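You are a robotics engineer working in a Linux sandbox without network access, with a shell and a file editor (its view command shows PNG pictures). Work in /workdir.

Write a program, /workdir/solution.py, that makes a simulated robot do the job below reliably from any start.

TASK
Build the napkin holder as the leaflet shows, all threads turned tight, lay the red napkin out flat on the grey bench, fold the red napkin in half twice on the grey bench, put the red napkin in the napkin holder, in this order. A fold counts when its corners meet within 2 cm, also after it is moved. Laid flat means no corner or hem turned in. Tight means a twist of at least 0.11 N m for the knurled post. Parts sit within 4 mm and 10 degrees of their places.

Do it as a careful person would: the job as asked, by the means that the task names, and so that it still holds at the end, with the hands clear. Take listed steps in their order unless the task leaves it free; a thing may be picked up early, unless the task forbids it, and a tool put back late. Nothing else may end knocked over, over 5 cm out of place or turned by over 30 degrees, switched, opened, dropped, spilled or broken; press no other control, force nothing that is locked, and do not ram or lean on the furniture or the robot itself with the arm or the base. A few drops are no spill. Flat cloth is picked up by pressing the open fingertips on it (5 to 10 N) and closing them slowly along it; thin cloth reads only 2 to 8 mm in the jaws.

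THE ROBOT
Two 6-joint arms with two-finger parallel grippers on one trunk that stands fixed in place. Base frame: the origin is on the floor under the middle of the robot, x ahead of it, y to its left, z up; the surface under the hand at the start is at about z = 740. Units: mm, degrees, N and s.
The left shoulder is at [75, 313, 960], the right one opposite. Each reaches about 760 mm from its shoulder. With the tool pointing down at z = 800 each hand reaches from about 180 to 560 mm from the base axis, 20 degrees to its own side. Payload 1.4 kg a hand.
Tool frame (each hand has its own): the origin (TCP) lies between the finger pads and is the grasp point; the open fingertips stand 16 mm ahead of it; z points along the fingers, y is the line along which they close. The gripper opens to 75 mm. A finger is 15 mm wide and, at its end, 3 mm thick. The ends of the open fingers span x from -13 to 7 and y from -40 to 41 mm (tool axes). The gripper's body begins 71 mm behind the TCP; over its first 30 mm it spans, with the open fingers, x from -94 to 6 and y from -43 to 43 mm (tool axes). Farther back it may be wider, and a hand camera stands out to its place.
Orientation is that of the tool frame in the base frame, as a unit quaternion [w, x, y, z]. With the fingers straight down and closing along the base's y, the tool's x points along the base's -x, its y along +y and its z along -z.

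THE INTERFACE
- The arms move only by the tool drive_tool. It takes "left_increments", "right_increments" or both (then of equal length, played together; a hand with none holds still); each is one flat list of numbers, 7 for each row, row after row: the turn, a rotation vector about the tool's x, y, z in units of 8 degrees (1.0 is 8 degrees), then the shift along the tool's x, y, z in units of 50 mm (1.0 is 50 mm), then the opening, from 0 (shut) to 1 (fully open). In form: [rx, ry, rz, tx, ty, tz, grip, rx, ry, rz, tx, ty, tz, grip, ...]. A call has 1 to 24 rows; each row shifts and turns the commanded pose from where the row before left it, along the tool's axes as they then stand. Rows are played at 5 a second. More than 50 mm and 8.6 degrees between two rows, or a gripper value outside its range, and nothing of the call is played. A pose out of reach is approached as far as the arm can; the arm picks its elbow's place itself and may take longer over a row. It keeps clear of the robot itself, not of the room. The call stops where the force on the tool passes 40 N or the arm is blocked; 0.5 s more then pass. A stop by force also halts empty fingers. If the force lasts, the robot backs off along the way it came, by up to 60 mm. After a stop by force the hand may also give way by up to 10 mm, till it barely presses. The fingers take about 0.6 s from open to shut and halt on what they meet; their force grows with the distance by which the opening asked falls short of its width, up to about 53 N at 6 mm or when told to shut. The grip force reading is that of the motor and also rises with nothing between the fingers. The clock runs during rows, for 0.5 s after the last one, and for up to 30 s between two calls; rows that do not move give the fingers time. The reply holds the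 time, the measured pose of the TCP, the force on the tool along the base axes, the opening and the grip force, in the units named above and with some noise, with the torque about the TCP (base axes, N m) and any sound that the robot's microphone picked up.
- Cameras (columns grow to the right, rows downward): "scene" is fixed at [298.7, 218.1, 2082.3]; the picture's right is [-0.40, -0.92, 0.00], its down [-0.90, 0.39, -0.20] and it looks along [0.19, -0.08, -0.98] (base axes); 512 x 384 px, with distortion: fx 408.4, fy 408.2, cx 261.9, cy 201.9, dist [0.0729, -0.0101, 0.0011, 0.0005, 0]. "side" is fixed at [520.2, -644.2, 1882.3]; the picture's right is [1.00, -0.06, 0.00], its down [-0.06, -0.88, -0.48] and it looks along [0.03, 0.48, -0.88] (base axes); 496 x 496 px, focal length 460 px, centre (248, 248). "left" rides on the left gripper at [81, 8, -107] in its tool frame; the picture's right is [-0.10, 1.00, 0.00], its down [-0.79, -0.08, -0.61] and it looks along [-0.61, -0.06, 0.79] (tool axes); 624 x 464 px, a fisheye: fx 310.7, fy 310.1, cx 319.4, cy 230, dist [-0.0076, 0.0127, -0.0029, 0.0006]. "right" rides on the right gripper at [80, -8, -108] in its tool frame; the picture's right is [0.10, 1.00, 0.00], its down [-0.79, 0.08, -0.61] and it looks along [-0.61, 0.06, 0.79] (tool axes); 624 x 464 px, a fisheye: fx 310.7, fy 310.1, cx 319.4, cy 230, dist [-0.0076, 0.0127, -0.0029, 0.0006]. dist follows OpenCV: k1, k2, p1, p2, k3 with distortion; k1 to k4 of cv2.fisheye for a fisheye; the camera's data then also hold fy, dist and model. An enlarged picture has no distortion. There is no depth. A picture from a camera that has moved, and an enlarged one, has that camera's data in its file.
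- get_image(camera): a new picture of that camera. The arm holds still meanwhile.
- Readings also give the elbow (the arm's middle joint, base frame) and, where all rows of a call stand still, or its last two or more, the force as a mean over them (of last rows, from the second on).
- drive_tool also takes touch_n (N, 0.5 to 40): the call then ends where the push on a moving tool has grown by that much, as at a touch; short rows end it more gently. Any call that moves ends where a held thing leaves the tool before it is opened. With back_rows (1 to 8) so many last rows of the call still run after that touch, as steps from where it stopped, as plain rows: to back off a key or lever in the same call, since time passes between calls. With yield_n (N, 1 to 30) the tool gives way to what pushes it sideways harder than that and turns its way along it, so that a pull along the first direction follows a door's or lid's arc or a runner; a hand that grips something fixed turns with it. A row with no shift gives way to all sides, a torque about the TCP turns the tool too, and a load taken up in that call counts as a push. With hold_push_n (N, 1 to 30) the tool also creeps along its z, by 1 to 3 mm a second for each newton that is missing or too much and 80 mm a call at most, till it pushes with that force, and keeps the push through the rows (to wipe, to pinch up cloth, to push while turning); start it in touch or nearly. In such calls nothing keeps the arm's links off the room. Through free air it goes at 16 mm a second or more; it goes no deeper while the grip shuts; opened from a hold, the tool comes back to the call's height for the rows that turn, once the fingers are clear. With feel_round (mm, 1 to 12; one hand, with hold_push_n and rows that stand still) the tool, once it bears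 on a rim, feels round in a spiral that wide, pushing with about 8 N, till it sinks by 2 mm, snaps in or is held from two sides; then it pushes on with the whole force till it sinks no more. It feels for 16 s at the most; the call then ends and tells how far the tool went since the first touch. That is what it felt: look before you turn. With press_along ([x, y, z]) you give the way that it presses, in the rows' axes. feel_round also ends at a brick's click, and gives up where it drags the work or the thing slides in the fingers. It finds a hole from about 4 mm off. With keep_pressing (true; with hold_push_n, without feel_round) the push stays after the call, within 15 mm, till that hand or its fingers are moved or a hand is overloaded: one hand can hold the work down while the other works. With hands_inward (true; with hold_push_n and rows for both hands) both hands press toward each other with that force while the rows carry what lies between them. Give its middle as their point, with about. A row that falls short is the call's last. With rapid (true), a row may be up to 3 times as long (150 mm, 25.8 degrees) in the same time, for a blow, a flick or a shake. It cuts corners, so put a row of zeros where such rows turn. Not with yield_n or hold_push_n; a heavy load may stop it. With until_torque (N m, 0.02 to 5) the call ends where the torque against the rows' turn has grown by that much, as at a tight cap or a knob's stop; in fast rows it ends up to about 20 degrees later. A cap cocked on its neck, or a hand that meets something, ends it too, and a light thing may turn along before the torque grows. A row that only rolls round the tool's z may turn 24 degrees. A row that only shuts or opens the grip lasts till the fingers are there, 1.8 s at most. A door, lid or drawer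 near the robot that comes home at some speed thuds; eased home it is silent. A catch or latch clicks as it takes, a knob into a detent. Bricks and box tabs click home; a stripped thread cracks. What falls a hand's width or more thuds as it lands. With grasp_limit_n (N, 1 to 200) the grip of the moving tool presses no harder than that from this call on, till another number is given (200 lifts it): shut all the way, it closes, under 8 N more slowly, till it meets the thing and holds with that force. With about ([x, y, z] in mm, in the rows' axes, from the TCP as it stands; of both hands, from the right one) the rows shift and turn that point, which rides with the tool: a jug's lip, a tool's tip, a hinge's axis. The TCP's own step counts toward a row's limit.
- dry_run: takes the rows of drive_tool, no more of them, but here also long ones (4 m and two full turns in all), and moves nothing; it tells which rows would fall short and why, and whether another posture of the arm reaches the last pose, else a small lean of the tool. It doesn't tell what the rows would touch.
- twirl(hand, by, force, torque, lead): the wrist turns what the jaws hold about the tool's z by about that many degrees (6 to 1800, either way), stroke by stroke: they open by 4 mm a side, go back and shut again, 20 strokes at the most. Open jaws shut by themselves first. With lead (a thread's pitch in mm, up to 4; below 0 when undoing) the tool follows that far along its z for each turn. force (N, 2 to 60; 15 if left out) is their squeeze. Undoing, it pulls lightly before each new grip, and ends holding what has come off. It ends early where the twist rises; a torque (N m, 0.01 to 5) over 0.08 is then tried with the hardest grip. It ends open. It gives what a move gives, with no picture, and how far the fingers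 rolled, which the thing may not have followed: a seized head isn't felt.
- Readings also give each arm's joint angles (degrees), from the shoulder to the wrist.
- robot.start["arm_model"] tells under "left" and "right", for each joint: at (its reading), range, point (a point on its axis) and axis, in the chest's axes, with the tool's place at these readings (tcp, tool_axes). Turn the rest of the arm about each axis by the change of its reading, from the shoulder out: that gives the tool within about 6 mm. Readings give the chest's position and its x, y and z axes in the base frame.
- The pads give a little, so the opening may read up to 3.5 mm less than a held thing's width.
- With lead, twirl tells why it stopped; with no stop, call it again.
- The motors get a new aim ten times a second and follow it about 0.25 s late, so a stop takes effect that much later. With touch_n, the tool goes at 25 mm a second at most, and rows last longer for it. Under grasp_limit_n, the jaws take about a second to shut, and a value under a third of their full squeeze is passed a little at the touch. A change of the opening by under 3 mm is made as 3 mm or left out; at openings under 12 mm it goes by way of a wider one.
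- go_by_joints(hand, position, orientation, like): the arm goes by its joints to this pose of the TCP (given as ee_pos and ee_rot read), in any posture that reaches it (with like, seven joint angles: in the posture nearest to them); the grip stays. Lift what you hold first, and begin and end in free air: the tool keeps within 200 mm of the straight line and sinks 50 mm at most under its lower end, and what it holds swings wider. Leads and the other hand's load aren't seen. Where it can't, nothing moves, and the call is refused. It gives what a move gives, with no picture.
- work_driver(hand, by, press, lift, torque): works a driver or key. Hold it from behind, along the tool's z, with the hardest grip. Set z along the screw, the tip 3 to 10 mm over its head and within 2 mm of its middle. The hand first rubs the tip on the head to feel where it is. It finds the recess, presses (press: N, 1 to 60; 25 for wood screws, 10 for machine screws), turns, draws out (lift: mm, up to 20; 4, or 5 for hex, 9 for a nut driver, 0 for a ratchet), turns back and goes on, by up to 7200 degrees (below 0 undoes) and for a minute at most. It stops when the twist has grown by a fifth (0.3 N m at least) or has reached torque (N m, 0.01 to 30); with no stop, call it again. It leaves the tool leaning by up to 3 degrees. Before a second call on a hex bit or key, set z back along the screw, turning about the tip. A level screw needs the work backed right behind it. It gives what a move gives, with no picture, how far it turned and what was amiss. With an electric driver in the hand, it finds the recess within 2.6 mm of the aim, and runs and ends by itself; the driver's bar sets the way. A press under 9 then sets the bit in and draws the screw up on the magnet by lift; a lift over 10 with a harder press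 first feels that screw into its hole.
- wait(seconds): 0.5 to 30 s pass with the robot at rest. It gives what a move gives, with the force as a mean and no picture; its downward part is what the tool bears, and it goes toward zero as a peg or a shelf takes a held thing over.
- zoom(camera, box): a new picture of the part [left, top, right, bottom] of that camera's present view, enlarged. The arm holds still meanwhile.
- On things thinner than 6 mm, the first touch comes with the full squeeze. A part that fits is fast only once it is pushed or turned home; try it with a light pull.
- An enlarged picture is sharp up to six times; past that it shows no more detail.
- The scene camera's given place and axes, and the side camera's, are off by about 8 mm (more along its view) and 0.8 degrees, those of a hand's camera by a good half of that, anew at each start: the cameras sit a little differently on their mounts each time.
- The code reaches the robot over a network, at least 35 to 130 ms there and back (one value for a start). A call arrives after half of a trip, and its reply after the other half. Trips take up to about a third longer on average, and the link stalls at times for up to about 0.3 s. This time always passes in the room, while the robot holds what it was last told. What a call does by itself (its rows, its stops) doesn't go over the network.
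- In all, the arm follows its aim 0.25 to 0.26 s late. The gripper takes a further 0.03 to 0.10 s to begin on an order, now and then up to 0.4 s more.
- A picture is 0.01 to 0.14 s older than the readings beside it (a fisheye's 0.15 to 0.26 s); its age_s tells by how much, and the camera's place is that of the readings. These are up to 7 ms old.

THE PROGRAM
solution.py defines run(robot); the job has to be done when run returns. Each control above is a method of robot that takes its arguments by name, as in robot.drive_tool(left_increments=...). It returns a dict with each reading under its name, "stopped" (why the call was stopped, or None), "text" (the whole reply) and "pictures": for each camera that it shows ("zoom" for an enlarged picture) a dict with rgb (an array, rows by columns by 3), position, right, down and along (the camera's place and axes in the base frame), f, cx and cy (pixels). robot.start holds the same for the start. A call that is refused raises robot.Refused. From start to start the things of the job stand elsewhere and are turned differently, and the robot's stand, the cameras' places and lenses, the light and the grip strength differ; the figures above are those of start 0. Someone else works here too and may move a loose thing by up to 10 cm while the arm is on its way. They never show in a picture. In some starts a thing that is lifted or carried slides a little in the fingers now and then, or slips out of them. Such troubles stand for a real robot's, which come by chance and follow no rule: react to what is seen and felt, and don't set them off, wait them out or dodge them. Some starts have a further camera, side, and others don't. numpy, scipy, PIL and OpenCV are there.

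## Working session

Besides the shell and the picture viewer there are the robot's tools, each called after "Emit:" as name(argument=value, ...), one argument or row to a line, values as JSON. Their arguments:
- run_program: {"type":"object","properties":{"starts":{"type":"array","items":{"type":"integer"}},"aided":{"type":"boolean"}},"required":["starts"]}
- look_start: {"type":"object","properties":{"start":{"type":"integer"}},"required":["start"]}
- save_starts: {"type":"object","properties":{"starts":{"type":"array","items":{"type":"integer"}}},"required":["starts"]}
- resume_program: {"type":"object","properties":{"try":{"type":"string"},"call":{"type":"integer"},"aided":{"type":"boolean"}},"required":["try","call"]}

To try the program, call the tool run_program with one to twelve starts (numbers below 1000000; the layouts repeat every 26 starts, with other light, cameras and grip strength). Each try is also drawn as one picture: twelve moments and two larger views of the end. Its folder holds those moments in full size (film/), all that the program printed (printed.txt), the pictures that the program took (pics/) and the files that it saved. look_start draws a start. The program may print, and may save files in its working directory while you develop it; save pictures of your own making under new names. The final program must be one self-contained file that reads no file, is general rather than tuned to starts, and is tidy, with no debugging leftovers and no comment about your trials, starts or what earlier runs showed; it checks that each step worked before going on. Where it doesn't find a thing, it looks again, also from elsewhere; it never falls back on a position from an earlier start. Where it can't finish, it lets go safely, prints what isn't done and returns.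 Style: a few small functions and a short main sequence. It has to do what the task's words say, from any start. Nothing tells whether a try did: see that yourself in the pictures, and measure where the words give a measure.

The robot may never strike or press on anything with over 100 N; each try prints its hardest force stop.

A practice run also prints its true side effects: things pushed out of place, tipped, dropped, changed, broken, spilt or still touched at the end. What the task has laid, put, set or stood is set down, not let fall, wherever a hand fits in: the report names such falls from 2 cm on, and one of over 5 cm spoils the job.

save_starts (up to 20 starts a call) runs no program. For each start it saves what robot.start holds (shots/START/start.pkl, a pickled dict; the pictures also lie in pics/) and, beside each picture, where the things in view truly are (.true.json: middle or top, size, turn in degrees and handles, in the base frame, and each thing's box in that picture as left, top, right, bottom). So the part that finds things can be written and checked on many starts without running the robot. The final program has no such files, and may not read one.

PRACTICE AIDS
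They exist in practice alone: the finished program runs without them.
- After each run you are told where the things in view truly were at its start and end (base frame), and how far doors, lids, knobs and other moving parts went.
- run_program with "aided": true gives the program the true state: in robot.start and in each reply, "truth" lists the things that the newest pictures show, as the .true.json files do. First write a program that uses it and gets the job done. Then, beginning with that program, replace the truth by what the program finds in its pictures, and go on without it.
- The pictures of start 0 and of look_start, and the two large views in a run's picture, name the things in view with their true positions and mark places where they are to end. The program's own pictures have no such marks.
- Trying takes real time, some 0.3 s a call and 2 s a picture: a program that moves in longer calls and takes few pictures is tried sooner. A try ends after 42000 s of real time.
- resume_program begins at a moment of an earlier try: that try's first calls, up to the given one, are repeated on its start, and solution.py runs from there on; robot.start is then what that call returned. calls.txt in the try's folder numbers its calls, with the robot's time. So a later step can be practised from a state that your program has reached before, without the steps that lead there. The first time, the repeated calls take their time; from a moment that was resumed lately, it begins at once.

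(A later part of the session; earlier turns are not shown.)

```bash
cd /workdir && ls && wc -l src/*.py tests/*.py
```

```text
a.png
b.png
build.py
cache
ck.txt
dev
hot.sh
old
pics
py
runs
shots
solution.py
src
src_bak_0830
src_bak_1130
src_bak_lap
st.sh
start0
tests
   241 src/a_geometry.py
   165 src/a_vision.py
    65 src/a_zshapes.py
   207 src/b_robot.py
   207 src/c_plan.py
   206 src/d_survey.py
   330 src/e_parts.py
   660 src/f_assemble.py
   157 src/g_cloth.py
   370 src/h_handling.py
   315 src/i_napkin.py
    35 tests/air1.py
     6 tests/asm1.py
    10 tests/asm2.py
    42 tests/batch1.py
    53 tests/batch2.py
    29 tests/c1.py
    30 tests/calib.py
    22 tests/close.py
    34 tests/cloth0.py
    26 tests/cloth1.py
    10 tests/cloth2.py
    52 tests/cloth3.py
    62 tests/cloth_common.py
    62 tests/common.py
   131 tests/common_old.py
    19 tests/d1.py
    27 tests/d2.py
    73 tests/d3.py
    17 tests/dry1.py
    27 tests/dry2.py
    18 tests/dry3.py
    25 tests/edgelab.py
     9 tests/find1.py
    45 tests/flat1.py
    13 tests/flat2.py
    13 tests/flat3.py
    19 tests/flat4.py
    20 tests/fling1.py
    31 tests/fold1.py
    23 tests/fold2.py
    14 tests/fold3.py
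    23 tests/fold4.py
    46 tests/fold5.py
    25 tests/full0.py
    20 tests/hang.py
    62 tests/hooks.py
    33 tests/l1.py
    11 tests/look3.py
    25 tests/meet1.py
    16 tests/meetlab.py
     9 tests/ob1.py
     6 tests/ob2.py
    26 tests/ob3.py
    19 tests/ob4.py
    38 tests/outback.py
    31 tests/pinch1.py
    10 tests/pinch2.py
    45 tests/pinchlab.py
    21 tests/pl.py
    17 tests/shake1.py
    10 tests/side1.py
    16 tests/spread1.py
     8 tests/stow1.py
    17 tests/stow2.py
    10 tests/survey.py
    55 tests/t1.py
    31 tests/t10.py
    21 tests/t11.py
     4 tests/t12.py
     5 tests/t13.py
    58 tests/t2.py
    56 tests/t3.py
    69 tests/t4.py
    55 tests/t5.py
    86 tests/t6.py
    10 tests/t7.py
    54 tests/t7c.py
     6 tests/t8.py
    64 tests/t8c.py
    24 tests/t9.py
    21 tests/twolab.py
     6 tests/twolab1.py
    34 tests/twolab2.py
    13 tests/w1.py
    42 tests/wipe.py
  5178 total
```

```bash
cd /workdir && cat src/i_napkin.py
```

```text
# ---------------------------------------------------------------- spreading and folding the napkin

def tip_pinches(cloth, tip, inward, neat):
    """The ways to pinch at a tip of the outline, for a ridge that has the cloth on its inward side."""
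    pinches = []
    if tip.true > 0.4:
        hem, side = sorted(tip.ways, key=lambda way: way @ inward)
        skew = wrap(heading(side) - heading(inward))
        pinches += [Pinch(tip.place + SIDE_INSET * hem + HEM_INSET * side, turn(Z, by)[:2, :2] @ side, abs(by) / 2, skew) for by in (0, 12, -12)]
    spots = tip.place + box(range(-50, 51, 3), range(-50, 51, 3), (0,))[:, :2]
    for by in () if neat else (0, 30, -30, 60, -60, 90):
        closing = turn(Z, by)[:2, :2] @ inward
        depth = np.minimum(*(cloth.read(cloth.depth, spots + s * PINCH_OPENING / 2 * closing) for s in (1, -1)))
        misses = norm(spots - tip.place) + 50 * np.maximum(0, 10 - depth)
        pinches.append(Pinch(spots[misses.argmin()], closing, abs(by) / 8 + misses.min() / 4, exact=False))
    return sorted(pinches, key=lambda pinch: pinch.cost)


def hem_points(cloth, corner):
    """Places on the hems that run straight from a true corner, as far as the cloth lies flat there; given as tips."""
    for way, inward in (corner.ways, corner.ways[::-1]):
        place = corner.place + 50 * way
        for gone in range(75, 351, 25):
            last, place = place, cloth.edge(place + 25 * way, -inward)
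            if norm(place - last) > 26.5 or cloth.squareness(norm(cloth.plan.points[..., :2] - last - 25 * inward) < 45, way) < 0.4:
                break
            way = unit(way + unit(place - last))
            inward = square_to(way) * np.sign(square_to(way) @ inward)
            if gone >= 125:
                yield Tip(place, np.array([-way, inward]), 90, 0.41, 0.2)


def holds(room, cloth, loose):
    """Pairs of tips by which to lift the napkin, with their promise of being neighbouring corners: likely ones, with the cloth to one side of them,
    on the `loose` side, which hung lowest, and wide apart, though not by the whole length of a napkin that lies like a rope."""
    on_hems = [(tip, point) for tip in cloth.tips if tip.true > 0.4 for point in hem_points(cloth, tip)]
    for a, b in [*itertools.combinations(cloth.tips, 2), *on_hems]:
        span, across = norm(b.place - a.place), square_to(unit(b.place - a.place))
        if 120 < span < NAPKIN + 25:
            bulk, beyond = (cloth.centre - a.place) @ across, max(cloth.read(cloth.depth, np.linspace(a.place, b.place, 20)))
            far, width = max(cloth.outline @ loose) - min(a.place @ loose, b.place @ loose), span - 1.5 * max(0, span - 100 - 600 * cloth.share)
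            yield 150 * (a.likely + b.likely) + 0.7 * (width - beyond) + 0.4 * abs(bulk) - far / 4 + 10 * room.whims(()), a, b, across * np.sign(bulk)


def plan_spread(room, cloth, lays, loose):
    """The most promising lift. Held by two true corners, the napkin is pulled toward the robot and should come to lie flat; if it nearly does
    after so many `lays`, that is done again. Else it is pulled away, which leaves the corners that hung lowest near at hand."""
    yaw, depth = heading(room.bench[:, 0]), NAPKIN - HEM_INSET - PINCH_OPENING / 2
    toward = free_place(room, (NAPKIN, NAPKIN), yaw, (410, 20)) @ shift(NAPKIN / 2 - depth)
    away = free_place(room, (280, NAPKIN + 50), yaw + 180, (400, 30)) @ shift(-140)
    best = (-np.inf, None)
    for promise, a, b, inward in sorted(holds(room, cloth, loose), key=lambda hold: -hold[0])[:40]:
        fit = lays < 3 and cloth.share > 0.8 and norm(b.place - a.place) > NAPKIN - 20 if lays else min(a.true, b.true) > 0.42
        for neat in (True, False)[not (fit and inward[0] > 0):]:
            if promise + 100 * neat - 15 > best[0]:
                pinches = [tip_pinches(cloth, tip, inward, neat and tip.true > 0.4) for tip in (a, b)]
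                way = (inward, toward, HEM_PULL) if neat else (-inward * np.sign(inward[0]), away, ROUGH_PULL)
                drape = Drape(room, pinches, *way, NAPKIN + 5).plan()
                print("   hold", a.place.round(), b.place.round(), round(a.true, 2), round(b.true, 2), round(promise), round(heading(inward)), neat, drape.cost)
                best = max(best, (promise + 100 * neat - drape.cost, drape), key=lambda choice: choice[0])
    for tip in sorted(cloth.tips, key=lambda tip: tip.angle - 100 * tip.true + 10 * room.whims(())):
        for hand in room.rig.hands if best[1] is None else ():
            drape = Drape(room, [tip_pinches(cloth, tip, unit(cloth.centre - tip.place), False)], -X[:2], away, ROUGH_PULL).plan(hand)
            best = max(best, (-drape.cost, drape), key=lambda choice: choice[0])
    require(best[1], "no part of the napkin is within reach")
    return best[1]


def plan_smoothing(room, cloth, hem_first):
    """Pull two corners of a nearly flat napkin apart: the near ones if their hem is slack, or the ends of a diagonal that falls short."""
    frame = cloth.rectangle()[0]
    corners = cloth.outline[[np.argmax(cloth.outline @ frame[:2, :2] @ signs) for signs in ((1, 1), (-1, -1), (1, -1), (-1, 1))]]
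    a, b = corners[corners[:, 0].argsort()[:2]]
    slides = []
    if hem_first and 300 < norm(b - a) and (cloth.bow(a, b) > 9 or norm(b - a) < NAPKIN - 14):
        inward = square_to(unit(b - a)) * np.sign(square_to(b - a)[0])
        spots = np.array([cloth.edge(spot, -inward) + 10 * inward for spot in (a + 22 * unit(b - a), b - 22 * unit(b - a))])
        slides.append(Slide(room, spots, widest=NAPKIN - 30))
    for a, b in sorted(corners.reshape(2, 2, 2), key=lambda ends: norm(ends[1] - ends[0])):
        if 440 < norm(b - a) < DIAGONAL - 8:
            slides.append(Slide(room, np.array([a, b]) + np.outer((22, -22), unit(b - a)), widest=DIAGONAL - 40))
    return next((slide for slide in slides if slide.plan().grips), None)


def is_flat(cloth, leeway=0.0):
    """Whether the napkin lies flat with no corner or hem turned in."""
    corners = np.array([tip.place for tip in cloth.tips if tip.true > 0.2 * 0.5 ** leeway])
    return len(corners) == 4 and cloth.share > 0.95 - leeway / 300 and all(
        norm(b - a) > NAPKIN - 19 - leeway / 2 and cloth.bow(a, b) < 12 + leeway for a, b in zip(corners, np.roll(corners, 1, 0)))


def middle_pinches(cloth, across, insets, aside=0.0):
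    """Pinches just inside the edges that lie in a direction and against it, on the napkin's middle line or `aside` farther from the robot."""
    across, middle, half = cloth.side(across)
    along, steps, pinches, stripes = square_to(across) * np.sign(square_to(across)[0]), np.arange(-225, 226), [], []
    for outward, inset in zip((across, -across), insets):
        edge = middle + half * outward
        covered = cloth.read(cloth.mask, strip(edge, along, steps, np.arange(15, 45, 3)[:, None] * -outward)).mean(1)
        place = cloth.edge(edge + along * (covered @ steps / covered.sum() + aside), outward) - inset * outward
        pinches.append(place)
        stripes.append(stripe_wave(cloth.read(cloth.red, strip(place, along, steps[150:300], np.arange(8, 24, 2)[:, None] * -outward)), steps[150:300]))
    askew = wave_shift(stripes[0] / stripes[1]) / 2
    return [Pinch(place + by * along, along, even=True, tilt=0.0) for place, by in zip(pinches, (askew, -askew))]


def fold_drape(room, pinches, places):
    """Lift the napkin by its middle line, so that the halves hang side by side, and pull them out together near one of the places."""
    for wanted in places:
        middle = free_place(room, (NAPKIN / 2, norm(pinches[0].place - pinches[1].place) + 55), heading(room.bench[:, 0]), wanted)
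        drape = Drape(room, [[pinch] for pinch in pinches], middle[:2, 0], middle @ shift(PINCH_OPENING / 2 - NAPKIN / 4), FOLD_PULL).plan()
        if drape.grips:
            break
    return drape


def plan_first_fold(room, cloth):
    expect(cloth.share > 0.9, "the napkin does not lie flat")
    return fold_drape(room, middle_pinches(cloth, Y[:2], (SIDE_INSET, SIDE_INSET)), ((390, 10), (450, 10)))


def plan_tweak(room, cloth, opened, inset=14, opening=44, tilt=0.0):
    check_first_fold(cloth, opened)
    opened, middle, half = cloth.side(opened)
    pinch = Pinch(cloth.edge(middle - half * opened, -opened) + inset * opened, opened, opening=opening, press=9, tilt=tilt)
    return min((Tweak(room, pinch).plan(hand) for hand in room.rig.hands), key=lambda tweak: tweak.cost)


def second_drape(room, brim, closed):
    pinches = brim._replace(opening=48, tilt=-0.6, brim=True, leans=(20, 27)), closed._replace(opening=48, tilt=-0.6)
    return fold_drape(room, pinches, ((400, 110), (390, 10), (450, 10)))


def plan_turn(room, cloth, opened):
    """Turn the once folded napkin on the bench, so that both hands reach the middle of its long edges. `opened` points to its open edge."""
    check_first_fold(cloth, opened)
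    opened, middle, _ = cloth.side(opened)
    start, best = flat_pose(*middle, heading(opened), CLOTH_Z), (np.inf, None)
    x, y = np.clip((65, 85) + 15 * room.whims(2), (20, 55), (70, 130))
    for by, aside in itertools.product((-100, -112, 100, 112), (5, 35)):
        end = free_place(room, (NAPKIN / 2, NAPKIN), heading(-room.bench[:, 0]) + by, (400, aside), 45)
        fold = second_drape(room, *(Pinch(carry(end, (x, 0, 0))[:2], end[:2, 1]) for x in (NAPKIN / 4 - 6, 10 - NAPKIN / 4)))
        if fold.cost + 6 < best[0]:
            slide = Slide(room, carry(start, np.outer((1, -1), (np.sign(by) * x, y, 0)))[:, :2], end @ inv(start)).plan()
            print("   turn", by, at(end), slide.cost, fold.cost)
            best = min(best, (slide.cost / 2 + fold.cost + 2 * room.whims(()), slide), key=lambda choice: choice[0])
    require(best[1], "the folded napkin cannot be turned")
    return best[1]


def plan_second_fold(room, cloth, opened):
    check_first_fold(cloth, opened)
    return second_drape(room, *middle_pinches(cloth, opened, (10, 14)))


def check_first_fold(cloth, opened):
    expect(np.all(np.abs(cloth.rectangle()[1] - (NAPKIN / 2 + 5, NAPKIN)) < 14), "the first fold is not even")


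def check_second_fold(cloth, inward, opened):
    expect(np.all(np.abs(cloth.rectangle()[1] - NAPKIN / 2 - 4) < 12), "the second fold is not even")


def crease_pinches(cloth, inward, opened):
    """At both ends of the second fold, from which the napkin lies `inward`."""
    (inward, middle, length), (opened, _, half), pinches = cloth.side(inward), cloth.side(opened), []
    for outward, inset in ((opened, 9), (-opened, 16)):
        corner = middle - length * inward + half * outward
        crease, edge = cloth.edge(corner - 25 * outward, -inward), cloth.edge(corner + 30 * inward, outward)
        pinches.append(Pinch(crease + ((edge - crease) @ outward - inset) * outward, -inward, opening=30, press=3))
    return pinches


def stow_scoop(room, pinches):
    """Lift the folded napkin by its second fold, and pull it out in the holder."""
    best = (np.inf, None)
    for yaw, by, back in itertools.product((0, 90, 180, 270), (0, 8, -8), (72, 62)):
        end = room.holder @ turn(Z, yaw + by) @ shift(-back, 0, HOLDER_TOP + 2)
        if end[0, 0] > 0.6:
            scoop = Scoop(room, [[pinch] for pinch in pinches], -pinches[0].closing, end, STOW_PULL).plan()
            best = min(best, (scoop.cost + abs(by) / 2 - back, scoop), key=lambda choice: choice[0])
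    return best[1]


def central(room, holder):
    """From 0 to 3, how well both hands can lay the napkin in the holder at this pose."""
    x, y, yaw = *at(holder)[:2], (heading(holder[:3, 0]) + 62) % 90 - 45
    return np.clip(min(43 - abs(x - 468), y + 255 - 8 * room.mishaps, 2 * (25 - abs(yaw))) // 8 + 10, 0, 12) / 4


def plan_stow(room, cloth, inward, opened):
    """Where the hands do not both reach into the holder, that is first drawn nearer."""
    check_second_fold(cloth, inward, opened)
    pinches = crease_pinches(cloth, inward, opened)
    scoop = stow_scoop(room, pinches)
    if not scoop:
        move_holder(room, cloth, central)
        scoop = stow_scoop(room, pinches)
    require(scoop, "the hands cannot bring the napkin to the holder")
    return scoop


def move_holder(room, cloth, rating):
    """Drag the holder, keeping it clear of the napkin."""
    frame, size = cloth.rectangle()
    room.heap = [Block(frame, (*size / 2, 0), 30)]
    try:
        drag_holder(room, rating)
    finally:
        room.heap = []


# ---------------------------------------------------------------- the job

def let_go_and_look(room):
    """After a mishap with the napkin: leave it, and see where the holder and the board stand."""
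    let_go(room.rig, dict.fromkeys(room.rig.hands, PINCH_OPENING), 30)
    relocate_boards(room)


def make(room, what, plan, *ways):
    """Look at the napkin, plan a move, make it and return it; after a mishap, begin again with the look."""
    def step():
        cloth = find_napkin(room)
        move = plan(room, cloth, *ways)
        move.play(cloth)
        return move
    return persist(room, what, step, lambda: let_go_and_look(room), 4)


def look(room):
    return persist(room, "find the napkin", lambda: find_napkin(room), lambda: let_go_and_look(room), 3)


def spread(room, folded):
    """Lift the napkin and pull it out, and smooth what is nearly flat, till it lies flat where it can be folded. Returns how it lies."""
    moves = ""  # so far: r for a rough pull, h for a pull by a hem, s for a smoothing, d for a drag of the holder

    def step():
        nonlocal moves
        cloth = find_napkin(room)
        flat = is_flat(cloth, np.clip(moves.count("h") - 3, 0, 6))
        if flat and plan_first_fold(room, cloth).grips:
            return cloth
        on_holder = within(np.pad(cloth.outline, [(0, 0), (0, 1)]), room.holder, HOLDER_HALF).any()
        if lane(room, room.holder) < LANE - 40 and not on_holder and moves.count("d") < 2:
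            moves += "d"
            return move_holder(room, cloth, roomy)
        lays, smoothings = moves.rpartition("r")[2].count("h"), len(moves) - len(moves.rstrip("s"))
        nearly = (lays or cloth.share > 0.9) and not flat and cloth.share > (0.7, 0.7, 0.88, 0.93, 2)[smoothings]
        slide = nearly and plan_smoothing(room, cloth, smoothings in (0, 3))
        move = slide or plan_spread(room, cloth, lays, X[:2] if folded and not moves else -X[:2])
        moves += "s" if slide else "h" if move.pull is HEM_PULL else "r"
        move.play(cloth)
        room.mishaps //= 2
    return persist(room, "lay the napkin out flat", step, lambda: let_go_and_look(room), 12)


def bare_brim(room, opened, flat_margin):
    """Tweak the once folded napkin till its lower hem sticks out far enough to be pinched alone."""
    for tweaks in itertools.count():
        brim = wave_shift(look(room).margin(opened) / flat_margin)
        print("   brim", round(brim, 1))
        if brim > 7 - tweaks / 2:
            return
        expect(tweaks < 4, "the lower hem stays covered")
        make(room, "bare the lower hem", plan_tweak, opened)


def fold_and_stow(room, flat):
    """Each move is planned from a look that checks the move before."""
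    fold = make(room, "fold the napkin", plan_first_fold)
    opened = fold.end[:2, 0]
    bare_brim(room, opened, flat.margin(fold.start[:2, 0]))
    opened = make(room, "turn the napkin", plan_turn, opened).turned(opened)
    fold = make(room, "fold the napkin again", plan_second_fold, opened)
    scoop = make(room, "put the napkin in the holder", plan_stow, fold.end[:2, 0], fold.turned(opened))
    cloth = look(room)
    check_second_fold(cloth, scoop.end[:2, 0], scoop.turned(fold.turned(opened)))
    expect(within(np.pad(cloth.outline, [(0, 0), (0, 1)]), room.holder, HOLDER_HALF).all(), "the napkin hangs out of the holder")


def serve_napkin(room, rounds=6):
    """A napkin that has come to lie badly is spread and folded afresh."""
    room.heap = []
    for attempt in range(rounds):
        try:
            return fold_and_stow(room, spread(room, attempt > 0))
        except Failed as failure:
            print(f"Beginning again with the napkin: {failure}.")
    raise Failed("the napkin is not lying folded in the holder")


def clear_hands(room):
    """Set down what the hands still hold, and move them out of the way."""
    for hand in room.rig.hands:
        with contextlib.suppress(Failed):
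            if hand.part:
                put_down(room, hand)
        with contextlib.suppress(Failed):
            park(room, hand)


def run(robot):
    room, left = Room(robot), "building the holder, and laying out, folding and stowing the napkin"
    try:
        survey(room)
        build_holder(room)
        left = "laying out, folding and stowing the napkin"
        serve_napkin(room)
        print("Done: the folded napkin lies in the finished holder.")
    except (Failed, robot.Refused) as failure:
        print(f"Not done: {left} ({failure}).")
    clear_hands(room)
```

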